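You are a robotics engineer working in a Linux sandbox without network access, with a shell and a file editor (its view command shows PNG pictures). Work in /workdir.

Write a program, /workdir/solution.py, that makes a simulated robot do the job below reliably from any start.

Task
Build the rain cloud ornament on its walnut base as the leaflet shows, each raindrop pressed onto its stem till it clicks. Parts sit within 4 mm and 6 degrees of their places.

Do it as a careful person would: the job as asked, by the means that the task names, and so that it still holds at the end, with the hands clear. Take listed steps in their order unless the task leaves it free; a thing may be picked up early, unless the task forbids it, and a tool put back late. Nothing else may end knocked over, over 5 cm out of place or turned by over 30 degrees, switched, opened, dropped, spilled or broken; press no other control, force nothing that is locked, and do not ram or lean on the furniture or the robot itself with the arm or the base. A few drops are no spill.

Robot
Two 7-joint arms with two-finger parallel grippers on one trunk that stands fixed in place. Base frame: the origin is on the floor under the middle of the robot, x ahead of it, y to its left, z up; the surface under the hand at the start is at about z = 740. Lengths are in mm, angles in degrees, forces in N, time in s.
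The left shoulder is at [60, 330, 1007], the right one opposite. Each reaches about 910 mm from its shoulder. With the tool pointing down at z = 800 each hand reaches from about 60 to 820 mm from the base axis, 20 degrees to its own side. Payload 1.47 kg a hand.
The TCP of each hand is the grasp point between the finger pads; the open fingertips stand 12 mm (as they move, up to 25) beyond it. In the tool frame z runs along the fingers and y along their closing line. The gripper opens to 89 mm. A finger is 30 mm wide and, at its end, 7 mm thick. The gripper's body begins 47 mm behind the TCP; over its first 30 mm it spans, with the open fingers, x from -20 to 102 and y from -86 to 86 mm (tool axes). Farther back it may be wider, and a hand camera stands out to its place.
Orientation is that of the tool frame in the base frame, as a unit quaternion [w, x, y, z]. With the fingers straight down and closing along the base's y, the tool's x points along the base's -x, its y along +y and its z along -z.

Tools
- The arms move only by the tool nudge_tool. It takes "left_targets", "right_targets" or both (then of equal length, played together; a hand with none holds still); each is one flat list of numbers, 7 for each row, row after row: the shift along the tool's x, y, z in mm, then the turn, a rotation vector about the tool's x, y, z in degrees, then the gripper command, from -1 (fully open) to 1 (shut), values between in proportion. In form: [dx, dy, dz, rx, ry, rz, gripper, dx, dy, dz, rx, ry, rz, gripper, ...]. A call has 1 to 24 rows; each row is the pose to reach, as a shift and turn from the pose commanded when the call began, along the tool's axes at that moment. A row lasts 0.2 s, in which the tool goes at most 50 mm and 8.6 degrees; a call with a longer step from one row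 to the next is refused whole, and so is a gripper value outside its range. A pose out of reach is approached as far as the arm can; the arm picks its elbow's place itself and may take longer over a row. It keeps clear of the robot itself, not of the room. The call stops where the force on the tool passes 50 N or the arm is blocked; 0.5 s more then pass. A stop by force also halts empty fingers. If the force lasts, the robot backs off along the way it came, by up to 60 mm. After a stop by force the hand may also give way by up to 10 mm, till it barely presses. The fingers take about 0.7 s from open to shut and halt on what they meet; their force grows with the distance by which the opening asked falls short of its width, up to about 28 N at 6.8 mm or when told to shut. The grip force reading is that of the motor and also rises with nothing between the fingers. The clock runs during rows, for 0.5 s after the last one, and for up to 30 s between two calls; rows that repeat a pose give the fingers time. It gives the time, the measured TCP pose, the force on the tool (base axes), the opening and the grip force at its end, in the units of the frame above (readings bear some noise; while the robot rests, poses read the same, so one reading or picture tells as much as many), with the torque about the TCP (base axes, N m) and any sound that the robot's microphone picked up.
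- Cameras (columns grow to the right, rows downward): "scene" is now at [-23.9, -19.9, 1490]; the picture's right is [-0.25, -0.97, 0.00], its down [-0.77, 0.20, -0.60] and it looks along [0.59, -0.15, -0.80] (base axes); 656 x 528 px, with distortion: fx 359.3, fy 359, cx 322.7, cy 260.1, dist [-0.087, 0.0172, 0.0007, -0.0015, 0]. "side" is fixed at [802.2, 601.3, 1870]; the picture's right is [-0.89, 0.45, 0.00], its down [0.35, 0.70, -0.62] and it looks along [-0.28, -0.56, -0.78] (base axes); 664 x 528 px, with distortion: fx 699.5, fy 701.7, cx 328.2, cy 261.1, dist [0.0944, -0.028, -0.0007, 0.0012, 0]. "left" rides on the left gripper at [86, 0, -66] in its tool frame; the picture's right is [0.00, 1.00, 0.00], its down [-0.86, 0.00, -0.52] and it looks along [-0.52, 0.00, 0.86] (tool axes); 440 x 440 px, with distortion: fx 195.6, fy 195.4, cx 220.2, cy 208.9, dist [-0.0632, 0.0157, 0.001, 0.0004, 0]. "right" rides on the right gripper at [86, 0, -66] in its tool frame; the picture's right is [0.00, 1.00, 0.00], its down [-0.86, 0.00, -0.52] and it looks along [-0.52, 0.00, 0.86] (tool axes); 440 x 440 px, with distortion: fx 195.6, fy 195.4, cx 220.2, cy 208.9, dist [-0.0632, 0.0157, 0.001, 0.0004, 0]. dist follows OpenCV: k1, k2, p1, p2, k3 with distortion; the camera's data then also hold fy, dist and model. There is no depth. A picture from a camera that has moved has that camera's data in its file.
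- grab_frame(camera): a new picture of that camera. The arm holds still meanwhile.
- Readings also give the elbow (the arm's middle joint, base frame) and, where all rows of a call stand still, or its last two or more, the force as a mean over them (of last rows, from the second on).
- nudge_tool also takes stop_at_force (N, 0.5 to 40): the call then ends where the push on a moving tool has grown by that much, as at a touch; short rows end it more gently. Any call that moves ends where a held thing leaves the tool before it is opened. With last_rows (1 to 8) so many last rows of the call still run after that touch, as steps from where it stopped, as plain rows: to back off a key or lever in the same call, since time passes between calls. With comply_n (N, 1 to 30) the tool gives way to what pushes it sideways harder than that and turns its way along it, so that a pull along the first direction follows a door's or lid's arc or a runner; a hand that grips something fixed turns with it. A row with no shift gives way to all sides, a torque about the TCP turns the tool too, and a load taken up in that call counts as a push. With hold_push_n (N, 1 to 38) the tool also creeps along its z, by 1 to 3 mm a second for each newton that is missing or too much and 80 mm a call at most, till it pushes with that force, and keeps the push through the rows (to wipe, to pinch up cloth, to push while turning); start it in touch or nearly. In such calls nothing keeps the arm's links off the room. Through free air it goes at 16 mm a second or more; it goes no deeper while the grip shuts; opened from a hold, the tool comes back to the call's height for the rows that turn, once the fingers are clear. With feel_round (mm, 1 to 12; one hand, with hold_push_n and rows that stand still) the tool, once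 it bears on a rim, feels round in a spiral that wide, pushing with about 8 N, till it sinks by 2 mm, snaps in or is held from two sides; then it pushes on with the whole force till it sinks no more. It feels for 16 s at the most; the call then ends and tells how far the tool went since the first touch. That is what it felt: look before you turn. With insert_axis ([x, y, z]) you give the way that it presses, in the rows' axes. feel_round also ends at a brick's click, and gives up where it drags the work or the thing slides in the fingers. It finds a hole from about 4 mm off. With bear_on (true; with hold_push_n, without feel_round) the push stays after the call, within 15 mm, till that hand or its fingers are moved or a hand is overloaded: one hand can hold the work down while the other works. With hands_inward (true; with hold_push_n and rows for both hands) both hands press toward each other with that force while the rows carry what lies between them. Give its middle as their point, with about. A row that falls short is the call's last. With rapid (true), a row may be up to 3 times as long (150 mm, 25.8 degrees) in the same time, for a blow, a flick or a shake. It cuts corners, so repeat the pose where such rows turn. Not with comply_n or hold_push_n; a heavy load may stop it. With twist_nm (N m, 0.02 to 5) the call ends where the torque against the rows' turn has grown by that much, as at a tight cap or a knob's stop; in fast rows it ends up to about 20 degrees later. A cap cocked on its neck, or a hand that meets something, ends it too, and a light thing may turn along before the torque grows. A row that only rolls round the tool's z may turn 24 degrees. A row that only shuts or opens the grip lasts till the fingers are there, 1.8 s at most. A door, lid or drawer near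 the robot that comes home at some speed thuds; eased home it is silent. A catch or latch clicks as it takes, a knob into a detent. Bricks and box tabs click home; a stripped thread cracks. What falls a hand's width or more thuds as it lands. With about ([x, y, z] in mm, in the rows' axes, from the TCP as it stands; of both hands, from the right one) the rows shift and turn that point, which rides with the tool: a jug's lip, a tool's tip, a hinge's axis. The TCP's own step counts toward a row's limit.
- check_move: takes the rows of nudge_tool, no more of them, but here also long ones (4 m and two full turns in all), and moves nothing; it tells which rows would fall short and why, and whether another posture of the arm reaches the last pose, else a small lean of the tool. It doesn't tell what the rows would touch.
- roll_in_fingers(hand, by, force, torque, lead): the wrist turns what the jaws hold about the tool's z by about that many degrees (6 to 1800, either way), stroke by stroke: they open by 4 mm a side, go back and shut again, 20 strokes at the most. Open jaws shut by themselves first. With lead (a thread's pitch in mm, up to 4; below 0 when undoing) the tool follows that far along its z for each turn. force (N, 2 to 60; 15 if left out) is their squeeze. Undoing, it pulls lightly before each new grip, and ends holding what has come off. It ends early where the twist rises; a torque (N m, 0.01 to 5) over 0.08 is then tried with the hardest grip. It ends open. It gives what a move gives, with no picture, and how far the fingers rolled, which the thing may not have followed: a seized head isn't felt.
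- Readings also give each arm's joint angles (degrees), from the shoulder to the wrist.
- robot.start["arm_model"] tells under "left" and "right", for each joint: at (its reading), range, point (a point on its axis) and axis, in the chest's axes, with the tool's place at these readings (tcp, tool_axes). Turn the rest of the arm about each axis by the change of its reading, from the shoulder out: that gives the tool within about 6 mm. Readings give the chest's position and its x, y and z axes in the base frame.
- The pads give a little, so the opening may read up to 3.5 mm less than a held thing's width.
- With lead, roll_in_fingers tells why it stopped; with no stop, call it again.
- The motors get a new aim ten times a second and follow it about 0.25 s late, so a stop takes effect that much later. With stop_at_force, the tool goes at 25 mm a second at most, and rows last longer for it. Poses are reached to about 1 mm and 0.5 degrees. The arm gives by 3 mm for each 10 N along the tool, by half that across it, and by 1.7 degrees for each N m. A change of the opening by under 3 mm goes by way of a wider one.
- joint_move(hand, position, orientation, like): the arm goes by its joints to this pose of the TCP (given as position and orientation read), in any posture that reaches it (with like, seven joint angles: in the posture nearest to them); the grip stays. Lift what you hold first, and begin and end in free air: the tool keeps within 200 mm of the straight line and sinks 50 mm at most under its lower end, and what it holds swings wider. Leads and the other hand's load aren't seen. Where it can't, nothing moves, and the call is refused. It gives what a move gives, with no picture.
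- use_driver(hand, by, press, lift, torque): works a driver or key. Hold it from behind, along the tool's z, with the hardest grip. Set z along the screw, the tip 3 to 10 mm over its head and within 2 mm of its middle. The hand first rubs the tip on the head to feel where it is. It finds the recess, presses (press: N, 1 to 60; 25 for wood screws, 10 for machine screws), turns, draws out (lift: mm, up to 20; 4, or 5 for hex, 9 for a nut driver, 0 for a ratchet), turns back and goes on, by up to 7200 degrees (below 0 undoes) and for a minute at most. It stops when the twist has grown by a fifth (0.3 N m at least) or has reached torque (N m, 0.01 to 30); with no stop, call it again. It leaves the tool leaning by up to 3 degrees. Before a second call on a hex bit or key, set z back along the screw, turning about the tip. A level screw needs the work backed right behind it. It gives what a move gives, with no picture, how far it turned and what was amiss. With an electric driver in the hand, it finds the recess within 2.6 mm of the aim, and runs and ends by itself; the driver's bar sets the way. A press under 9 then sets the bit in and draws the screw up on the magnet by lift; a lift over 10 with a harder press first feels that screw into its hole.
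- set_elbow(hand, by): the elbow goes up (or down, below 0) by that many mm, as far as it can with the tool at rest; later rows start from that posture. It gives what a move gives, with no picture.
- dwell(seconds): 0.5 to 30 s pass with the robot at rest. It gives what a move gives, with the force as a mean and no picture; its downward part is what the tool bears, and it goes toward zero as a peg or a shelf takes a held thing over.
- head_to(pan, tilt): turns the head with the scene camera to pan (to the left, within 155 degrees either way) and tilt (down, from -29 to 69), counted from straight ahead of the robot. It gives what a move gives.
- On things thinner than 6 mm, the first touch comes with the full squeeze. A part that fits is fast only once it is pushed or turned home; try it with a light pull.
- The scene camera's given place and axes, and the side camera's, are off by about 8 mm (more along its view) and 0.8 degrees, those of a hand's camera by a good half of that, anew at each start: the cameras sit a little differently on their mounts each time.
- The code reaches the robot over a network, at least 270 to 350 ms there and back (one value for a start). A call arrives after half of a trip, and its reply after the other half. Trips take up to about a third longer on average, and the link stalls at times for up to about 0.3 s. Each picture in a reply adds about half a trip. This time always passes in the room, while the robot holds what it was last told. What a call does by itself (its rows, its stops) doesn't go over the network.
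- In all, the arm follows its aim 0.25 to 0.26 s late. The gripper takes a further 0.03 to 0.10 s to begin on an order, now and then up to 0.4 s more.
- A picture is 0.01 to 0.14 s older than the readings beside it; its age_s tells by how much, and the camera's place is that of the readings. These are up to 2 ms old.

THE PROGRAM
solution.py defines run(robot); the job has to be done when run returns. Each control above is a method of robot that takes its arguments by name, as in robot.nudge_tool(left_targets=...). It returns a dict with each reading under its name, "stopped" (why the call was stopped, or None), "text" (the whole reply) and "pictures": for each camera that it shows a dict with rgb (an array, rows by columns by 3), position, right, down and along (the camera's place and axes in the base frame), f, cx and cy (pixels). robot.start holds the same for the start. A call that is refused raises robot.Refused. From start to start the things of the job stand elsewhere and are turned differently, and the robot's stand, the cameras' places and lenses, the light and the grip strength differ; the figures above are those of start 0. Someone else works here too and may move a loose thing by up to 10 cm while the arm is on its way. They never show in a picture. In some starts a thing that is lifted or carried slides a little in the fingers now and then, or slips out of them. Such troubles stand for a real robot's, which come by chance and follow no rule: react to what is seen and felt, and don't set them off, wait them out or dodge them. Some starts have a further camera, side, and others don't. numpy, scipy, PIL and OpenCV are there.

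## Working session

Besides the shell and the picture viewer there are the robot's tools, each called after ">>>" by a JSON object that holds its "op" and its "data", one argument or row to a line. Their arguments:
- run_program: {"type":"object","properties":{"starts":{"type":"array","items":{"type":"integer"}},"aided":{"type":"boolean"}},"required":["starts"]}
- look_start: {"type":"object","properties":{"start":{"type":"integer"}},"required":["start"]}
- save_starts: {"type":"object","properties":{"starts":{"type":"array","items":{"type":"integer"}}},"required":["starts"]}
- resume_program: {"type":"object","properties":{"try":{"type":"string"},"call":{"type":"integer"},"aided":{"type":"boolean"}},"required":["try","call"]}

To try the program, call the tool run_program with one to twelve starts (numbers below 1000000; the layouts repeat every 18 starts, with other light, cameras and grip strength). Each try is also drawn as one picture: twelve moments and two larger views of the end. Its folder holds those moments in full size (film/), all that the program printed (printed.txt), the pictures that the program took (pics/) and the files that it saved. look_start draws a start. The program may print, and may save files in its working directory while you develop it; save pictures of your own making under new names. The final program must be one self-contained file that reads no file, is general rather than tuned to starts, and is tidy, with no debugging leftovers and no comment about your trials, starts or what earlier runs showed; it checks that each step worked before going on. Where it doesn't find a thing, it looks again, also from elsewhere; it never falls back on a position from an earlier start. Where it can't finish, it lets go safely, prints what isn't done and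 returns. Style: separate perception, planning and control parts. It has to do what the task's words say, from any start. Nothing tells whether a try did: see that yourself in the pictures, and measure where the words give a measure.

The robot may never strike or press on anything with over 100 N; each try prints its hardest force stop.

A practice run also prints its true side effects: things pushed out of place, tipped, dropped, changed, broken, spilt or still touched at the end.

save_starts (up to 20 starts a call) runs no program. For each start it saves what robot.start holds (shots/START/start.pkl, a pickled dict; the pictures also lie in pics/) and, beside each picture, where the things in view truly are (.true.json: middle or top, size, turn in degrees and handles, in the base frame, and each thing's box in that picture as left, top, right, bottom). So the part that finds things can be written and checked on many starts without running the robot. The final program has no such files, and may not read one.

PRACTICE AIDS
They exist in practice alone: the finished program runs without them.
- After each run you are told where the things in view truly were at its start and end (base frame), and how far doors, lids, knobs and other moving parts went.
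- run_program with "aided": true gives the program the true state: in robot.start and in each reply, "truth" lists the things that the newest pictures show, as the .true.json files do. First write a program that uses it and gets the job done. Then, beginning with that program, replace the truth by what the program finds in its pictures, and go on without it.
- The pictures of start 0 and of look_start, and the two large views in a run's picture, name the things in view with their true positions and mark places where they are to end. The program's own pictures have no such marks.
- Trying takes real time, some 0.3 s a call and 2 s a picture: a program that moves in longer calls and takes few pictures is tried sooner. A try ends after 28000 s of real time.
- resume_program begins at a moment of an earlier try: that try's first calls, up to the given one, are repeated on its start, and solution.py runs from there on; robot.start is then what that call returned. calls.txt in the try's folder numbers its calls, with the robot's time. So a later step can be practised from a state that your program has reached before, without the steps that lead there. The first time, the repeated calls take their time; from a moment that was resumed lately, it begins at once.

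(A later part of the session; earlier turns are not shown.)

```bash
cd /workdir && cat src/p2_plan.py
```

```text
# =============================================================================
# Planning
# =============================================================================

class Setback(Exception):
    """A step didn't work; it may work when tried again."""


Grasp = collections.namedtuple("Grasp", "pick grip width opening rise cost")
Load = collections.namedtuple("Load", "part grip width")

# Where each part is gripped: its width there, its axis along the closing line, and the heights.
GRIPS = {"short stem": [(8, 1, (48,))], "long stem": [(8, 1, (62, 78))], "post": [(10, 1, (95, 150))],
         "raindrop": [(24, 1, (9.5,))], "white cloud": [(24, 1, (84,))],
         "gray cloud": [(10, 1, (49,)), (62, 0, (44,))], "sun": [(10, 1, (62,)), (57, 0, (67.3,))]}
LYING_ROD_GRIPS = {"short stem": (48, 42), "long stem": (56, 66), "post": (90,)}
HOVER = 16.0
SPINS = np.arange(0, 360, 15.0)


def tool_pose(yaw, tilt=0.0):
    """Fingers down with the camera toward the heading yaw, then tilted to point that way."""
    return frame(yaw=yaw) @ pitch(-tilt) @ roll(180)


def tool_yaw(pose):
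    return heading(pose[..., :3, 1]) + 90


def raised(pose, by):
    return shifted(pose, by * UP)


def balls(radius, xs, ys, zs):
    centres = lattice(xs, ys, zs)
    return np.c_[centres, np.full(len(centres), radius)]


BODY = np.vstack([balls(10, [-12, 12], [-43, -15, 15, 43], [-56]),
                  balls(28, [0], [-27, 0, 27], [-75, -95]),
                  balls(38, [0], [-17, 17], [-120, -145]),
                  balls(22, [-37], [0], [-95, -112]),
                  balls(24, [84, 96], [0], [-85]),
                  balls(20, [38, 60], [0], [-72, -105]),
                  balls(44, [0], [0], [-175, -210, -245])])


def hand_balls(opening, load=None):
    """The hand, and what it holds, as balls (x, y, z, radius) in the tool frame."""
    tip = finger_tip(opening)

    def pair(out):
        return [-opening / 2 - out, opening / 2 + out]

    parts = [balls(0, [-15.5, 15.5], pair(3.5), [tip]),
             balls(3.5, [-12, -6, 0, 6, 12], pair(3.5), [tip - 3.5, tip - 9]),
             balls(7, [-9, 0, 9], pair(6.5), [tip - 17, tip - 26, tip - 35]),
             balls(12, [-4, 4], pair(14), [tip - 47, tip - 62]),
             balls(11, [0], pair(28), [tip - 56]),
             balls(12, [0], pair(41), [tip - 68, tip - 82]),
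             BODY]
    if load:
        for centre, half, radius in load.part.shape.boxes:
            group = balls(radius + half[1], *(c + np.linspace(-h, h, int(h / radius * 1.6) + 1) * (h > 2)
                                              for c, h in zip(centre, half)))
            parts.append(np.c_[carry(load.grip, group[:, :3]), group[:, 3]])
    return np.vstack(parts)


class Kinematics:
    """An arm's joints, to tell which poses it reaches with ease."""

    def __init__(self, model, chest):
        self.zero = np.array(model["at"], float)
        self.limits = np.array(model["range"], float)
        self.points = carry(chest, model["point"])
        self.axes = unit(np.array(model["axis"], float)) @ chest[:3, :3].T
        self.tool = chest @ frame(*model["tcp"])
        self.tool[:3, :3] = chest[:3, :3] @ np.array(model["tool_axes"]).T
        self.shoulder = self.points[1]
        self.length = np.linalg.norm(np.diff(self.points[[1, 3, 5]], axis=0), axis=1).sum()
        self.sense = np.sign(self.axes[0, 2])

    def azimuth(self, points):
        return heading(points - self.shoulder)

    def twist(self, poses):
        """The tool's yaw against the arm's plane; the last joint has to turn about so far."""
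        return wrap(tool_yaw(poses) - self.azimuth(carry(poses, [0, 0, -250])))

    def forward(self, angles):
        pose = np.tile(np.eye(4), (len(angles), 1, 1))
        points, axes = [], []
        for point, axis, turn in zip(self.points, self.axes, (angles - self.zero).T):
            points.append(carry(pose, point))
            axes.append(pose[:, :3, :3] @ axis)
            pose = pose @ motion(np.c_[np.tile(point, (len(turn), 1)), np.outer(turn, axis)]) @ frame(*-point)
        return pose @ self.tool, np.stack(points, 1), np.stack(axes, 1)

    def solve(self, poses):
        """Elbow-up joint angles for poses, the joints' places, and how far each pose is missed."""
        angles = np.tile([0.0, 0, 0, 90, 0, 90, 0], (len(poses), 1))
        angles[:, 0] = self.sense * self.azimuth(poses[:, :3, 3])
        angles[:, 6] = -self.sense * self.twist(poses)
        elbow_up = np.tile(0.03 * np.eye(7)[:, [2, 4]], (len(poses), 1, 1))
        for _ in range(16):
            now, points, axes = self.forward(angles)
            shift = poses[:, :3, 3] - now[:, :3, 3]
            turn = Rotation.from_matrix(poses[:, :3, :3] @ np.swapaxes(now[:, :3, :3], 1, 2)).as_rotvec()
            error = np.c_[shift / 300, turn, -0.03 * np.radians(angles[:, [2, 4]])]
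            slope = np.dstack([np.cross(axes, now[:, None, :3, 3] - points) / 300, axes, elbow_up])
            normal = slope @ np.swapaxes(slope, 1, 2) + 1e-3 * np.eye(7)
            step = np.degrees(np.linalg.solve(normal, slope @ error[..., None]))[..., 0]
            step *= np.minimum(1, 25 / (abs(step).max(1, keepdims=True) + 1e-9))
            angles = np.clip(angles + step, self.limits[:, 0] + 3, self.limits[:, 1] - 3)
        return angles, points, 300 * np.linalg.norm(error[:, :6], axis=1)

    def strain(self, poses):
        """A cost for poses near the end of the arm's reach or a joint's range; and the forearm as balls."""
        angles, points, miss = self.solve(poses)
        slack = np.minimum(angles - self.limits[:, 0], self.limits[:, 1] - angles).min(1)
        stretch = np.linalg.norm(points[:, 5] - self.shoulder, axis=1) / self.length
        bend = 2 * np.degrees(np.arccos(np.minimum(stretch, 1)))
        cost = np.exp((20 - bend) / 7) + 3 * np.exp(-slack / 9) + 0.4 * np.exp(-np.maximum(angles[:, 5], -5) / 12)
        forearm = points[:, 5:6] + np.linspace(0, 0.6, 4)[:, None] * (points[:, 3:4] - points[:, 5:6])
        return np.where((miss < 1.5) & (bend > 9), cost, np.inf), forearm


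class Planner:
    """Chooses grasps, viewpoints and ways for one arm."""

    def __init__(self, kinematics, room):
        self.kinematics = kinematics
        self.room = room
        self.random = np.random.default_rng(0)

    def crowding(self, centres, radii, ignore=(), scale=7.0):
        """For each set of balls, a cost for being near things; infinite where one touches."""
        floor = (centres[..., 2] - radii - np.minimum(0.4 * radii, 10)).min(-1) - self.room.table
        cost = np.where(floor < -1.0, np.inf, 0.0)
        for thing in self.room.things:
            if thing not in ignore:
                corners = carry(thing.pose, thing.shape.skin)
                margin = (radii + 6 * scale)[..., None]
                near = np.all((centres > corners.min(0) - margin) & (centres < corners.max(0) + margin), -1)
                gaps = np.full(near.shape, 999.0)
                gaps[near] = thing.distance(centres[near])
                gap = (gaps - radii).min(-1)
                cost += np.where(gap < 0.5, np.inf, 2 * np.exp(-np.maximum(gap, 0) / scale))
        if self.room.clutter:
            gap = (self.room.clutter.distance(centres) - radii).min(-1)
            cost += np.where(gap < 0.5, np.inf, np.exp(-np.maximum(gap, 0) / scale))
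            cost += np.exp(-np.maximum((self.room.clutter.headroom(centres) - radii).min(-1), 0) / scale)
        return cost

    def station_cost(self, poses, opening, rises=(0,), ignore=(), load=None, scale=7.0):
        """How awkward each pose is for hand and arm, there and straight above it."""
        hand = hand_balls(opening, load)
        cost = np.where(poses[:, 2, 2] < -0.15, 0.0, np.inf)
        for rise in rises:
            alive = np.isfinite(cost)
            cost[alive] += self.crowding(carry(raised(poses[alive], rise), hand[:, :3]), hand[:, 3], ignore, scale)
        for rise in {rises[0], rises[-1]}:
            alive = np.isfinite(cost)
            if alive.any():
                strain, forearm = self.kinematics.strain(raised(poses[alive], rise))
                cost[alive] += 1.5 * strain + self.crowding(forearm, np.full(4, 58.0), ignore, scale)
        return cost / len(rises)

    # ---- Grasps -------------------------------------------------------------

    def holds(self, part):
        """The ways to hold a part as it stands or lies: tool pose, width, contact point, cost."""
        if part.support:
            floor = carry(part.support.pose, part.support.shape.corners)[:, 2].max()
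        else:
            floor = carry(part.pose, part.shape.corners)[:, 2].min()
        for width, axis, heights in GRIPS[part.kind]:
            closing = part.pose[:3, axis]
            if part.shape.round and not part.upright:
                closing, heights = np.cross(part.pose[:3, 2], UP), LYING_ROD_GRIPS.get(part.kind, heights)
            if abs(closing[2]) > 0.5:
                continue
            sides = (90,) if part.shape.round and part.upright else (90, -90)
            for height, side, tilt in itertools.product(heights, sides, np.arange(-52.5, 53, 7.5)):
                contact = carry(part.pose, [0, 0, height])
                inward, deep = pad_place(contact[2] - floor - 1.0, tilt)
                pad = frame((15.5 - inward) * np.sign(tilt), 0, deep - finger_tip(width))
                pose = shifted(tool_pose(heading(closing) + side, tilt), contact) @ pad
                cost = 0.2 * (tilt / 30) ** 2 + 2 / min(inward, deep) + (width > 50) + max(height - 70, 0) / 80
                if np.min(part.distance(carry(pose, BODY[:, :3])) - BODY[:, 3]) > 5:
                    yield pose, width, contact, cost

    def grasp(self, part, goal, seat, now, daring=0.0):
        """The best grasp with which the part can be taken up and also put at the goal, or None."""
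        holds = list(self.holds(part))
        best = None
        for width in sorted({hold[1] for hold in holds}):
            poses, _, contacts, costs = map(np.array, zip(*(hold for hold in holds if hold[1] == width)))
            grips = np.linalg.inv(poses) @ part.pose
            turns, extra = pick_turns(part)
            pivots = motion(np.c_[contacts, 0 * contacts])[:, None]
            picks = pivots @ turns @ np.linalg.inv(pivots) @ poses[:, None]
            opening = min(width + (36 if part.kind == "white cloud" else 15), FULL_OPENING)
            rise = max(carry(part.pose, part.shape.corners)[:, 2].max() - contacts[:, 2].min() + 26, 40)
            taking = self.station_cost(picks.reshape(-1, 4, 4), opening, (0, rise / 2, rise), [part])
            taking = taking.reshape(len(poses), -1) + extra + costs[:, None]
            taking += abs(self.kinematics.twist(picks) - self.kinematics.twist(now)) / 1500
            taking += daring * self.random.random(taking.shape)
            places, putting = self.placings(part, grips, width, goal, seat)
            turning = abs(self.kinematics.twist(picks)[:, :, None] - self.kinematics.twist(places)[:, None]) / 1000
            total = taking[:, :, None] + putting[:, None] + turning
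            hold, turn, _ = np.unravel_index(total.argmin(), total.shape)
            if total.min() < (best.cost if best else np.inf):
                best = Grasp(picks[hold, turn], grips[hold], width, opening, rise, total.min())
        return best

    def placings(self, part, grips, width, goal, seat):
        """For each grip, the tool poses that put the part at the goal, and their costs.

        A part that sinks home by its weight may be let go a little short of it.
        """
        spins = SPINS if part.shape.round else (0, 180)
        shorts = (0, 8) if seat and not part.upright and part.kind != "raindrop" or width > 50 else (0,)
        ways = lattice([0], [0], shorts, [0], [0], spins)
        places = goal @ motion(ways) @ np.linalg.inv(grips)[:, None]
        rise = HOVER + (SEAT_DEPTH[part.kind] if seat else 0)
        cost = self.station_cost(places.reshape(-1, 4, 4), width + 9, (0, rise / 2, rise), [part])
        cost = cost.reshape(len(grips), -1) + ways[:, 2] / 8 + 0.5 * (1 + places[..., 2, 2]) ** 2
        return places, cost + (0 if part.shape.round else ways[:, 5] / 120)

    def placing(self, load, goal, seat, now, daring=0.0):
        """The best tool pose to put the held part at the goal."""
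        places, cost = self.placings(load.part, load.grip[None], load.width, goal, seat)
        cost = cost + abs(self.kinematics.twist(places) - self.kinematics.twist(now)) / 1000
        cost = cost + daring * self.random.random(cost.shape)
        if not np.isfinite(cost.min()):
            raise Setback(f"the {load.part.kind} can't be brought to its place as it is held")
        return places[0, cost.argmin()]

    # ---- Viewpoints and ways ------------------------------------------------

    def viewpoint(self, point, yaw, distance, opening, load=None):
        """A tool pose whose camera sees a point from about the heading yaw, or None."""
        options = lattice(np.arange(-60, 61, 15), np.arange(-12, 49, 12), [1, 1.2, 1.45])
        sight = CAMERA_ON_TOOL[:3, :3] @ unit(np.array([0, -0.14, 1]))
        poses = np.array([shifted(tool_pose(yaw + turn, tilt), point)
                          @ frame(*-(CAMERA_ON_TOOL[:3, 3] + sight * distance * far)) for turn, tilt, far in options])
        cost = self.station_cost(poses, opening, load=load, scale=18.0)
        cost += (options[:, 0] / 60) ** 2 + (options[:, 1] + 12) / 50 + 2 * (options[:, 2] - 1)
        return poses[cost.argmin()] if np.isfinite(cost.min()) else None

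    def route(self, start, twist, goal, openings, load=None):
        """Tool poses that lead up, over and down from the start to the goal, clear of all things."""
        ends = np.array([start, goal])
        twists = self.kinematics.twist(ends)
        twists[0] = twist + wrap(twists[0] - twist)
        azimuths = self.kinematics.azimuth(carry(ends, [0, 0, -250]))
        turn = twists[1] - twists[0] + wrap(azimuths[1] - azimuths[0])
        out = (ends[:, :3, 3] - self.kinematics.shoulder) * [1, 1, 0]
        hand, changed = (hand_balls(opening, load) for opening in openings)
        ways = [glide(start, goal, turn)]
        for height in np.arange(ends[:, 2, 3].max(), max(self.room.table + 480, ends[:, 2, 3].max() + 1), 35):
            for radius in (999, 620, 500):
                pull = np.maximum(np.linalg.norm(out, axis=1, keepdims=True) - radius, 0)
                if radius == 999 or pull.max() > 15:
                    up, over = shifted(ends, np.outer(height - ends[:, 2, 3], UP) - unit(out) * pull)
                    ways.append(np.vstack([glide(start, up), glide(up, over, turn), glide(over, goal)]))
        costs = []
        for way in ways:
            early, late = np.split(np.vstack([start[None], way]), [len(way) // 2 + 1])
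            centres = np.vstack([carry(early, hand[:, :3]), carry(late, changed[:, :3])])
            cost = sum(self.crowding(centres[:-1] + share * np.diff(centres, axis=0), hand[:, 3], scale=9.0)
                       for share in (0.34, 0.67, 1))
            cost[:min(np.isfinite(cost).argmax(), 3)] = 50  # the hand may have to get out of a tight spot first
            costs.append(cost.sum() + 0.15 * len(way))
        for i in np.argsort(costs):
            strain, forearm = self.kinematics.strain(ways[i])
            strain += self.crowding(forearm, np.full(4, 58.0))
            if np.isfinite(costs[i] + strain[2:].sum()):
                return ways[i]
        raise Setback("there is no free way for the hand")


def pad_place(headroom, tilt):
    """Where on a tilted pad to grip: how far from its lower side and from its tip.

    headroom is how far the pad's lowest corner may reach below the grip point.
    """
    sine, cosine = abs(np.sin(np.radians(tilt))) + 1e-6, np.cos(np.radians(tilt))
    headroom = max(headroom, 2.0)
    inward = min(15.5, max(headroom / 2, headroom - 15 * cosine) / sine)
    return inward, min(15.0, (headroom - inward * sine) / cosine)


def pick_turns(part):
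    """Turns of the hand about the grip point that end in the same hold, and their costs."""
    if part.shape.round and part.upright:
        return motion(np.outer(SPINS, np.eye(6)[5])), 0 * SPINS
    leans = np.array([0, -8, 8, -16, 16] if part.kind == "white cloud" else [0])
    return motion(np.outer(leans, np.r_[0, 0, 0, part.pose[:3, 0]])), abs(leans) / 5


def glide(start, goal, turn=None, step=42.0):
    """Poses on the straight way to the goal, eased at both ends; turn is the change of yaw on it."""
    turn = wrap(tool_yaw(goal) - tool_yaw(start)) if turn is None else turn
    shift = goal[:3, 3] - start[:3, 3]
    rest = difference(frame(yaw=turn) @ start, goal)[3:]
    rows = max(np.linalg.norm(shift) / step, np.hypot(turn, np.linalg.norm(rest)) / 7.5)
    count = int(np.ceil(rows + 1e-6)) + (rows > 0.5)
    speeds = np.minimum(2, np.minimum(np.arange(count) + 1, count - np.arange(count)))
    shares = np.cumsum(speeds) / speeds.sum()
    poses = motion(np.outer(shares * turn, np.eye(6)[5])) @ start @ motion(np.outer(shares, np.r_[0, 0, 0, rest]))
    poses[:, :3, 3] = start[:3, 3] + np.outer(shares, shift)
    return poses


class SeatSearch:
    """Where to try for a seat, as offsets along the pads and across them; each miss rules out a patch."""

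    STEPS = np.arange(-7, 7.1, 0.5)

    def __init__(self):
        self.offsets = lattice(self.STEPS, self.STEPS)
        self.chance = (1 + ((self.offsets / [1.6, 0.9]) ** 2).sum(1)) ** -2.0

    def missed(self, offset):
        self.chance *= 1 - 0.85 * np.exp(-(np.linalg.norm(self.offsets - offset, axis=1) / 1.1) ** 4)

    def best(self):
        return self.offsets[ndimage.gaussian_filter(self.chance.reshape(len(self.STEPS), -1), 1.8).argmax()]


def free_place(room, shoulders):
    """A place on the table with room around it, handy for all the given shoulders."""
    places = lattice(np.arange(300, 600, 20), np.arange(-500, 501, 20), [room.table + 15])
    gaps = np.min([obstacle.distance(places) for obstacle in room.things + [room.clutter]], 0)
    stretch = np.max([abs(np.linalg.norm((places - shoulder)[:, :2], axis=1) - 430) for shoulder in shoulders], 0)
    return frame(*places[np.argmax(np.minimum(gaps, 110) - 0.3 * stretch), :2], room.table)
```

```bash
cd /workdir && cat src/p3_act.py src/p4_job.py; cat footer.py mk.sh ed.py
```

```text
# =============================================================================
# Control
# =============================================================================

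class Slipped(Setback):
    """The part has left the fingers."""


class Arm:
    """One arm, with its gripper and its camera."""

    def __init__(self, robot, side, room):
        self.robot = robot
        self.side = side
        self.reading = robot.start
        chest = frame(*robot.start["chest position"])
        chest[:3, :3] = np.array(robot.start["chest axes"]).T
        self.kinematics = Kinematics(robot.start["arm_model"][side], chest)
        self.planner = Planner(self.kinematics, room)
        self.mount = Mount()
        self.offsets = collections.deque(maxlen=10)
        self.commanded = self._read_pose()
        self.grip_command = -1.0
        self.load = None
        self.sounds = ""
        outward = np.sign(self.kinematics.shoulder[1])
        self.rest_pose = shifted(tool_pose(60 * outward), [220, 680 * outward, TABLE_Z + 380])

    def read(self, name):
        return self.reading[f"{self.side}_{name}"]

    @property
    def opening(self):
        return self.read("gripper_width")

    @property
    def pose(self):
        """Where the tool is. It comes to rest up to a few mm from its aim, to any side."""
        return self._as_pictured(self._read_pose())

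    @property
    def aim(self):
        return self._as_pictured(self.commanded)

    def _as_pictured(self, pose):
        """A pose in the measure of the readings, in that of the camera's pictures."""
        return frame(*pose[:3, 3]) @ motion(np.mean(self.offsets or [np.zeros(6)], 0)) @ shifted(pose, -pose[:3, 3])

    def _read_pose(self):
        pose = frame(*self.read("position"))
        pose[:3, :3] = Rotation.from_quat(np.roll(self.read("orientation"), -1)).as_matrix()
        return pose

    @property
    def twist(self):
        return -self.kinematics.sense * self.read("joint angles")[6]

    def look(self):
        picture = self.robot.grab_frame(camera=self.side)["pictures"][self.side]
        view = View(picture, self.mount, self.opening)
        pose = self._read_pose()
        self.offsets.append((difference(pose, view.tool).reshape(2, 3) @ pose[:3, :3].T).ravel())
        return view

    def wait(self, seconds):
        self.reading = self.robot.dwell(seconds=seconds)
        self._heed()

    def _heed(self):
        self.sounds += str(self.reading.get("heard") or "")
        if self.load and (self.opening < self.load.width - 4.5 or "left the tool" in (self.reading["stopped"] or "")):
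            raise Slipped(f"the {self.load.part.kind} slipped out of the fingers")

    # ---- Moves through free air ---------------------------------------------

    def follow(self, poses, opening=None, **options):
        """Takes the tool through poses, one for each row; tells whether it went all the way."""
        grips = np.full(len(poses), self.grip_command)
        if opening is not None:
            grips[len(poses) // 2:] = self.grip_command = max(1 - 2 * opening / FULL_OPENING, -1.0)
        return all(self._nudge(np.array(poses[first:first + 22]), grips[first:first + 22], options)
                   for first in range(0, len(poses), 22))

    def _nudge(self, poses, grips, options):
        rows = difference(self.aim, poses)
        self.reading = self.robot.nudge_tool(**{f"{self.side}_targets": np.c_[rows, grips].ravel().tolist()}, **options)
        stopped, way = self.reading["stopped"], rows[-1]
        gone = difference(self.commanded, self._read_pose())
        if stopped:
            way = way * (gone[:3] @ way[:3]) / (way[:3] @ way[:3] + 1e-9) if "row's line" in stopped else gone
        astray = np.linalg.norm(difference(motion(way), motion(gone))) > 7
        self.commanded = self.commanded @ motion(gone if astray else way)
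        self.commanded = self.commanded @ motion(0.08 * difference(self.commanded, self._read_pose()))
        self._heed()
        return not (stopped or astray)

    def move(self, goal, step=42.0, **options):
        return self.follow(glide(self.aim, goal, step=step), **options)

    def travel(self, goal, opening=None):
        """Goes to a pose by a free way; an empty hand sets its opening halfway."""
        way = self.planner.route(self.aim, self.twist, goal, (self.opening, opening or self.opening), self.load)
        if not self.follow(way, opening):
            raise Setback(f"the {self.side} arm fell short: {self.reading['stopped'] or 'out of reach'}")

    def unwind(self, goal):
        """Goes by the joints to a pose in free air, arriving with the elbow up."""
        angles = self.kinematics.solve(goal[None])[0][0]
        orientation = np.roll(Rotation.from_matrix(goal[:3, :3]).as_quat(), 1)
        self.reading = self.robot.joint_move(hand=self.side, position=goal[:3, 3].tolist(),
                                             orientation=orientation.tolist(), like=angles.tolist())
        self.commanded = self._read_pose() if self.reading["stopped"] else goal

    def look_at(self, point, yaw, distance=300.0):
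        """A list with a view of the point from about that heading; empty if there is no way to get one."""
        pose = self.planner.viewpoint(point, yaw, distance, self.opening if self.load else FULL_OPENING, self.load)
        if pose is None:
            return []
        self.travel(pose, None if self.load else FULL_OPENING)
        return [self.look()]

    def rest(self):
        if np.linalg.norm(difference(self.pose, self.rest_pose)) > 20:
            self.travel(self.rest_pose)

    # ---- Moves near things --------------------------------------------------

    def open(self, opening):
        self.load = None
        self.follow([self.aim], opening)

    def shut(self):
        self.follow([self.aim] * 3, 0.0)

    def feel_to(self, goal, force):
        """Goes slowly toward a pose below till it meets that force; tells how far above it the tool stays."""
        self.move(goal, step=3.0, stop_at_force=force)
        return self.pose[2, 3] - goal[2, 3]

    def rise(self, by, step=20.0):
        return self.move(raised(self.aim, by), step=step)


# =============================================================================
# The job
# =============================================================================

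# The leaflet's steps: each part, and where it goes along the base, to the right as seen from the front.
STEPS = ([("short stem", x) for x in (-72, 0, 72)] + [("long stem", x) for x in (-36, 36)]
         + [("raindrop", x) for x in (0, -72, 72, -36, 36)] + [("post", x) for x in (-110, 110)]
         + [("white cloud", 0), ("sun", SLOT_X), ("gray cloud", -SLOT_X)])
TRIES = 4
PECKS = 14


class Job:
    def __init__(self, robot):
        self.robot = robot
        self.room = Room()
        self.arms = [Arm(robot, side, self.room) for side in ("left", "right")]
        self.helper, self.builder = self.arms
        self.base = None
        self.built = {}

    def use(self, arm):
        """Gives the table to one arm."""
        for other in self.arms:
            if other is not arm:
                other.rest()
        return arm

    def nearest_arm(self, point):
        """The arm for a place; the builder, unless the other is much nearer."""
        return min(self.arms, key=lambda arm: np.linalg.norm(point - arm.kinematics.shoulder) - 80 * (arm is self.builder))

    # ---- Looking around -----------------------------------------------------

    def survey(self):
        """Finds everything on the table, and how each hand's camera sits."""
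        room = self.room
        overview, views = self.overlook()
        room.discover_leaflets(overview, views)
        views = self.find_base(views)
        own = [view for view in views if view.mount is self.builder.mount]
        for kind in CONTENTS:
            self.find_fixture(kind, own)
        self.find_front(own)
        rack = room.of("rack")[0]
        other = [view for view in views if view.mount is self.helper.mount]
        other += self.circle(self.use(self.helper), rack.middle, (90, 0, -90, -150))
        fit(room.of("base", "rack", "post"), other, FIXED, room.things, WIDE_SEARCH, mount=self.helper.mount)
        views = own + other
        for leaflet in room.of("leaflet"):
            fit([leaflet], views, ON_TABLE, room.things, WIDE_SEARCH)
        room.discover("white cloud", views, 1)
        room.discover("raindrop", views, 5)
        room.clutter = Clutter(views, room.things, room.table)

    def overlook(self):
        """First views from high above the table: the head's, and some of each hand."""
        def stations(arm, *places):
            for x, y, yaw in places:
                arm.unwind(shifted(tool_pose(yaw, 15), [x, y, TABLE_Z + 370]))
                yield arm.look()

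        left, right = self.arms
        for arm in (right, left):
            arm.rise(max(TABLE_Z + 360 - arm.pose[2, 3], 0), step=42.0)
        right.unwind(right.rest_pose)
        views = list(stations(left, (450, 150, -20), (430, 380, 10)))
        left.rest()
        self.robot.head_to(pan=-15, tilt=48)
        overview = View(self.robot.grab_frame(camera="scene")["pictures"]["scene"], Mount())
        return overview, views + list(stations(right, (500, -450, -10), (450, -130, 10)))

    def circle(self, arm, point, turns, distance=300.0):
        """Views of a point from several sides, counted from the arm's own heading."""
        turns = sorted(wrap(np.array(turns, float)), reverse=arm.twist > 0)
        return [view for turn in turns for view in arm.look_at(point, arm.kinematics.azimuth(point) + turn, distance)]

    def sweep(self, around):
        """More and more views of the table, beginning near a point."""
        points = lattice([340, 660], [-750, -450, -150, 150], [self.room.table])
        for point in sorted(points, key=lambda p: np.linalg.norm(p - around)):
            arm = self.builder if self.builder.load or not self.room.clutter else self.nearest_arm(point)
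            yield self.circle(self.use(arm), point, (-35, 35), 380.0)

    def find_base(self, views):
        """Finds the base, and with it the table's height and how the builder's camera sits."""
        for more in itertools.chain([[]], self.sweep(self.builder.pose[:3, 3])):
            views = views + more
            for base in spot("base", views, self.room.table, self.room.things):
                self.builder = self.nearest_arm(base.middle)
                self.helper = next(arm for arm in self.arms if arm is not self.builder)
                turn = heading(base.pose[:3, 0]) - self.builder.kinematics.azimuth(base.middle)
                views += self.circle(self.use(self.builder), base.middle, turn + np.arange(4) * 90, 315.0)
                own = [view for view in views if view.mount is self.builder.mount]
                fit([base], own, (30, 30, 3, 0, 0, 10), (), WIDE_SEARCH, mount=self.builder.mount)
                if self.room.belief(base, own) > 0.78:
                    self.base, self.room.table = base, base.pose[2, 3]
                    self.room.things.append(base)
                    return views
                self.builder.mount.error = np.zeros(6)
        raise Setback("the base is not to be seen")

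    def find_fixture(self, kind, views):
        for more in itertools.chain([[]], self.sweep(self.base.middle)):
            views += more
            if self.room.discover_fixture(kind, views):
                return
        raise Setback(f"the {kind} is not to be seen")

    def find_front(self, views):
        """Turns the base's frame so that its brass plate is at the front."""
        for turn in (None, 90, -90, 60, -60, 120, -120):
            if turn:
                face = carry(self.base.pose, [0, 48 * np.sign(turn), 13])
                views = views + self.builder.look_at(face, heading(self.base.pose[:3, 0]) + turn, 260.0)
            side = plate_side(self.base, views, self.room.things)
            if side:
                self.base.pose = self.base.pose @ frame(yaw=90 + 90 * side)
                return
        raise Setback("the base's plate is not to be seen")

    def search(self, kind, around):
        """Looks for a loose part: near a point first, then all over the table."""
        around = np.r_[around[:2], self.room.table]
        views = self.circle(self.use(self.nearest_arm(around)), around, (-50, 50), 340.0)
        for views in itertools.chain([views], self.sweep(around)):
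            for guess in self.room.guesses(kind, views):
                arm = self.use(self.nearest_arm(guess.middle))
                close = self.circle(arm, guess.middle, (-80, 0, 80), 190.0 + LENGTH[kind] / 2)
                if self.room.discover(kind, close, 1, fallen=True):
                    return
        raise Setback(f"no loose {kind} is to be seen")

    def track_base(self, view):
        """Brings the base's pose up to date; tells whether it still stood where it was."""
        before = self.base.pose
        if self.room.track(self.base, [view]):
            return np.linalg.norm(difference(before, self.base.pose)) < 3
        for views in itertools.chain([self.circle(self.builder, self.base.middle, (-60, 60), 380.0)],
                                     self.sweep(self.base.middle)):
            if self.room.relocate(self.base, views):
                return False
        raise Setback("the base is not to be seen")

    # ---- Building -----------------------------------------------------------

    def build(self):
        for step in STEPS:
            for attempt in range(TRIES):
                try:
                    self.fit_part(step, daring=0.4 * attempt)
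                    break
                except (Setback, self.robot.Refused) as setback:
                    print(f"{describe(step)}: {setback}")
                    self.recover()
            else:
                raise Setback(f"{describe(step)} failed {TRIES} times")

    def fit_part(self, step, daring):
        """Takes a part of the step's kind and puts it into its seat."""
        if not self.builder.load:
            self.take(self.builder, *self.choose(step, daring))
        self.seat(self.builder, step, daring)

    def goal(self, step):
        """The pose that a step's part is to have, and the thing that it sits in or on."""
        kind, x = step
        if kind in BASE_HOLES:
            return self.base.pose @ frame(x, 0, BASE_HEIGHT - HOLE_DEPTH), self.base
        if kind == "raindrop":
            stem = self.built.get(("short stem", x)) or self.built["long stem", x]
            return stem.pose @ frame(z=LENGTH[stem.kind] - SEAT_DEPTH[kind]), stem
        if kind == "white cloud":
            return self.base.pose @ frame(z=BASE_HEIGHT - HOLE_DEPTH + LENGTH["post"] - SEAT_DEPTH[kind]), self.base
        cloud = self.built["white cloud", 0]
        return cloud.pose @ frame(x, 0, SLOT_FLOOR), cloud

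    def choose(self, step, daring):
        """The handiest loose part for a step, with its grasp; a part out of reach is fetched first."""
        kind, arm = step[0], self.builder
        for _ in range(3):
            if not self.loose(kind):
                self.search(kind, self.room.last_seen.get(kind, self.base.middle))
            options = [(part, arm.planner.grasp(part, *self.goal(step), arm.pose, daring)) for part in self.loose(kind)]
            part, grasp = min(options, key=lambda option: option[1].cost if option[1] else np.inf)
            if grasp and grasp.cost < 3 or not self.fetch(part, grasp.cost - 1.5 if grasp else np.inf, daring):
                break
        if not grasp:
            self.room.forget(part)
            raise Setback(f"no hand can get at the {kind}")
        return part, grasp

    def loose(self, kind):
        return [part for part in self.room.of(kind) if part not in self.built.values()]

    def fetch(self, part, budget, daring):
        """Sets a part down where the builder gets at it well, if a hand can do so at less than that cost."""
        place = free_place(self.room, [arm.kinematics.shoulder for arm in self.arms])
        if part.kind == "raindrop":
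            goals = [place]
        else:
            goals = [place @ frame(yaw=yaw) @ part.shape.resting(part.pose) for yaw in range(0, 360, 60)]
        if part.support:
            return False
        options = [(arm.planner.grasp(part, goal, None, arm.pose, daring), arm, goal)
                   for arm in self.arms for goal in goals]
        options = [option for option in options if option[0] and option[0].cost < budget]
        if options:
            grasp, arm, goal = min(options, key=lambda option: option[0].cost)
            self.take(arm, part, grasp)
            self.set_down(arm, goal)
        return bool(options)

    def take(self, arm, part, grasp):
        """Looks at the part from just above it, grips it and lifts it clear."""
        self.use(arm).travel(raised(grasp.pick, grasp.rise + 10), grasp.opening)
        before = part.pose
        if not self.room.track(part.support or part, [arm.look()]) and not part.support:
            self.room.forget(part)
            raise Setback(f"the {part.kind} is no longer where it was")
        pick = part.pose @ np.linalg.inv(before) @ grasp.pick
        if not arm.move(raised(pick, 6), stop_at_force=5) or arm.feel_to(pick, 4) > 3:
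            raise Setback(f"the fingers met something on the way to the {part.kind}")
        arm.shut()
        if abs(arm.opening - grasp.width) > 3:
            self.room.forget(part)
            raise Setback(f"the fingers missed the {part.kind}")
        off = difference(arm.pose, pick) * [1, 0, 1, 0, 1, 0]
        arm.load = Load(part, motion(off) @ grasp.grip, grasp.width)
        self.room.forget(part)
        arm.look()
        if not arm.rise(grasp.rise, step=10.0):
            raise Setback(f"the {part.kind} didn't come free")

    def set_down(self, arm, goal):
        """Puts the held part on the table."""
        part, grip, width = arm.load
        arm.travel(raised(arm.planner.placing(arm.load, goal, None, arm.pose), HOVER))
        arm.feel_to(raised(arm.aim, -HOVER - 8), 3)
        part.put(arm.pose @ grip)
        arm.open(width + 14)
        self.room.things.append(part)
        arm.rise(50)

    def seat(self, arm, step, daring):
        """Brings the held part over its seat, pushes it home, lets go and checks that it sits."""
        part, depth = arm.load.part, SEAT_DEPTH[step[0]]
        for _ in range(3):
            goal, support = self.goal(step)
            aim = np.linalg.inv(goal) @ arm.planner.placing(arm.load, goal, support, arm.pose, daring) @ arm.load.grip
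            over = raised(goal @ aim @ np.linalg.inv(arm.load.grip), depth + HOVER)
            aside = 60 * np.sign(over[:3, 1] @ (arm.kinematics.shoulder - over[:3, 3])) * (part.kind == "white cloud")
            arm.travel(over @ frame(y=aside))
            view = arm.look()
            held_pose(part.kind, arm.load.grip, view)
            view.clear = view.without([Thing(part.kind, view.tool @ arm.load.grip)])
            if support.kind == "white cloud" and self.room.track(support, [view]) or self.track_base(view):
                break
        goal, support = self.goal(step)
        place = goal @ aim @ np.linalg.inv(arm.load.grip)
        self.insert(arm, place)
        top = carry(goal, part.shape.corners)[:, 2].max()
        arm.open(arm.load.width + 9)
        part.put(goal, support)
        self.room.things.append(part)
        self.built[step] = part
        arm.rise(top + 40 - arm.pose[2, 3])
        arm.look()

    def insert(self, arm, place):
        """Lowers the held part again and again around its seat till it sinks in, and pushes it home."""
        kind, foot = arm.load.part.kind, arm.load.grip[:3, 3]
        axes = frame(yaw=tool_yaw(place))[:3, :2]
        search, rim = SeatSearch(), SEAT_DEPTH[kind]
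        arm.sounds = ""
        arm.move(raised(place, rim + HOVER))
        for _ in range(PECKS):
            home = shifted(place, axes @ search.best())
            arm.move(raised(home, rim + 3), stop_at_force=5)
            for force in (3, 12):
                left = arm.feel_to(raised(home, -force / 2), force) - force / 2
                if not 1 < left < rim - 2 and (left > 1 or kind != "raindrop") or "snap" in arm.sounds:
                    break
            if left < rim - 6 or "snap" in arm.sounds:
                break
            search.missed((carry(arm.pose, foot) - carry(place, foot)) @ axes)
            rim = max(rim, left)
            arm.look()
        else:
            raise Setback(f"the {kind} didn't go in")
        if kind == "raindrop" and "snap" not in arm.sounds:
            raise Setback("the raindrop didn't click")

    def recover(self):
        """After a setback, gets both hands into free air, and notes a part that is lost."""
        for arm in self.arms:
            if np.linalg.norm(difference(arm.pose, arm.rest_pose)) < 20:
                continue
            try:
                arm.wait(1.5)
            except Slipped:
                self.room.last_seen[arm.load.part.kind] = arm.pose[:3, 3]
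                arm.load = None
            if not arm.load:
                arm.open(max(arm.opening + 8, 20))
            arm.rise(35)

    def finish(self):
        """Lets go safely, takes both hands away, and says what isn't done."""
        for arm in self.arms:
            try:
                if arm.load:
                    self.set_down(arm, free_place(self.room, [arm.kinematics.shoulder]))
                arm.rest()
            except (Setback, self.robot.Refused) as setback:
                print(f"Clearing the {arm.side} hand: {setback}")
        missing = [describe(step) for step in STEPS if step not in self.built]
        print("Not done: " + "; ".join(missing) if missing else "The ornament is built.")


def describe(step):
    return f"{step[0]} at {step[1]:+.0f} mm"


def run(robot):
    job = Job(robot)
    try:
        job.survey()
        job.build()
    except (Setback, robot.Refused) as setback:
        print(f"Giving up: {setback}")
    job.finish()


# ---- DEV FOOTER ----
import pickle, time, traceback
np.set_printoptions(suppress=True, linewidth=200, precision=1)
class _Rec:
    def __init__(s, r):
        s._r = r; s.start = r.start; s.Refused = r.Refused; s.log = []; s.notes = []; s.t = 0; s.truth = None
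    def __getattr__(s, n):
        def f(**k):
            try: r = getattr(s._r, n)(**k)
            except s.Refused as e:
                s.log.append((n, k, str(e))); raise
            d = {a: b for a, b in r.items() if a != 'text' and (a != 'pictures' or n == 'grab_frame')}
            if 'pictures' in d: d['pictures'] = {c: {a: b for a, b in p.items() if a != 'rgb'} for c, p in d['pictures'].items()}
            s.log.append((n, k, d)); s.t = r.get('time_s', s.t)
            if n == 'grab_frame': s.truth = r.get('truth')
            if r.get('stopped') and 'as much as' not in r['stopped']: _note('STOP', r['stopped'][:60])
            for a in r:
                if 'out of reach' in a or 'fell' in a: _note('SHORT', a, r[a], r['left_joint angles'], r['right_joint angles'])
            if r.get('heard'): _note('HEARD', r['heard'])
            return r
        return f
_R = None
def _note(*a): _R.notes.append(f'{len(_R.log)} t{_R.t:.0f} ' + ' '.join(map(str, a)))
_NAME = {'walnut base': 'base', 'brass post': 'post', 'small gray cloud': 'gray cloud'}
def _true(kind, mid):
    c = [t for t in _R.truth or [] if _NAME.get(t['name'], t['name']) == kind]
    return min(c, key=lambda t: np.linalg.norm(t['centre'] - mid)) if c else None
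def _wrap(cls, name, after=None, before=None):
    f = getattr(cls, name)
    def g(s, *a, **k):
        if before: before(s, *a, **k)
        r = f(s, *a, **k)
        if after: after(s, r, *a, **k)
        return r
    setattr(cls, name, g)
def _tl(p): return f'{p[:3,3].round()} yaw{wrap(tool_yaw(p)):.0f} tilt{np.degrees(np.arcsin(p[2,0])):.0f}'
def _look(s, v):
    if s.load:
        t = Thing(s.load.part.kind, s.pose @ s.load.grip); u = _true(t.kind, t.middle)
        _R.log[-1][2]['load'] = (t.kind, s.load.grip)
        if u: _note('held', t.kind, 'true-est(tool)', (u['centre'] - t.middle) @ s.pose[:3, :3], 'tilt', u['tilt'], 'w', s.opening, s.read('grip_force'))
    _R.log[-1][2]['extra'] = (s.opening, s.mount.error.copy(), [(t.kind, t.pose) for t in s.planner.room.things])
_wrap(Arm, 'look', _look)
_wrap(Job, 'take', before=lambda s, arm, part, g: _note('TAKE', arm.side[0], part.kind, _tl(g.pick), f'cost{g.cost:.1f}'))
_wrap(Job, 'seat', after=lambda s, r, arm, step, *a: _note('SEATED', step, _tl(arm.pose), np.int32(arm.read('joint angles'))))
_wrap(Arm, 'feel_to', lambda s, r, goal, f: _note('feel', f, s.pose[:3, 3] - goal[:3, 3], s.read('contact_force'), 'stop' * bool(s.reading['stopped'])))
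_wrap(SeatSearch, 'missed', lambda s, r, o: _note('MISS', o))
def _tb(s, t, *a, **k): s._b = t.pose
def _ta(s, r, t, views, *a, **k):
    u = _true(t.kind, t.middle)
    _note('track', t.kind, r, f'{s.belief(t, views):.2f}', difference(s._b, t.pose)[[0, 1, 5]], 'true-est', u and (u['centre'] - t.middle))
_wrap(Room, 'track', _ta, _tb)
_wrap(Job, 'survey', lambda s, r: _note('SURVEY', [a.mount.error for a in s.arms], [(t.kind, *np.int32(t.pose[:2, 3]).tolist(), int(heading(t.pose[:3, 0]))) for t in s.room.things if not t.support]))
_wrap(Job, 'search', before=lambda s, *a: _note('SEARCH', *a), after=lambda s, r, *a: _note('FOUND', s.room.things[-1].middle, s.room.things[-1].pose[:3, 2].round(2).tolist(), _true(a[0], s.room.things[-1].middle)))
_hp = held_pose
def held_pose(kind, grip, view):
    g = _hp(kind, grip, view); a, b = view.tool @ grip, view.tool @ g; F = frame(yaw=tool_yaw(view.tool))[:3, :3]
    _note('inhand', (b[:3, 3] - a[:3, 3]) @ F, a[:3, :3] @ difference(a, b)[3:] @ F); return g
_print = print
def print(*a): _print(*a); _note('PRINT', *a)
_run = run
#EXTRA
def run(robot):
    global _R
    _R = _Rec(robot)
    try: _run(_R)
    except Exception:
        print(traceback.format_exc()[-900:])
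    finally:
        _print('t', _R.t, 'cpu', round(time.process_time()))
        if getattr(robot, 'replay', False) is not True:
            open('notes.txt', 'w').write('\n'.join(_R.notes) + '\n')
            pickle.dump(({k: v for k, v in robot.start.items() if k not in ('pictures', 'text')}, _R.log), open('log.pkl', 'wb'))
#!/bin/sh
# mk.sh [extra.py] : dev build; mk.sh final : clean build
cd /workdir
if [ "$1" = final ]; then cat src/p*.py > solution.py; else cat src/p*.py footer.py $1 > solution.py; fi
python -c "import ast;ast.parse(open('solution.py').read())"; wc -l solution.py
def sub(f,*pairs):
    f='/workdir/src/'+{'0':'p0_kit','1':'p1_see','2':'p2_plan','3':'p3_act','4':'p4_job'}[f]+'.py' if len(f)==1 else f
    s=open(f).read()
    for a,b in zip(pairs[::2],pairs[1::2]):
        if isinstance(a,tuple):
            i=s.index(a[0]);j=s.index(a[1],i+1) if a[1] else len(s);s=s[:i]+b+s[j:]
        else:
            assert s.count(a)==1,(f,a,s.count(a))
            s=s.replace(a,b)
    open(f,'w').write(s)
```

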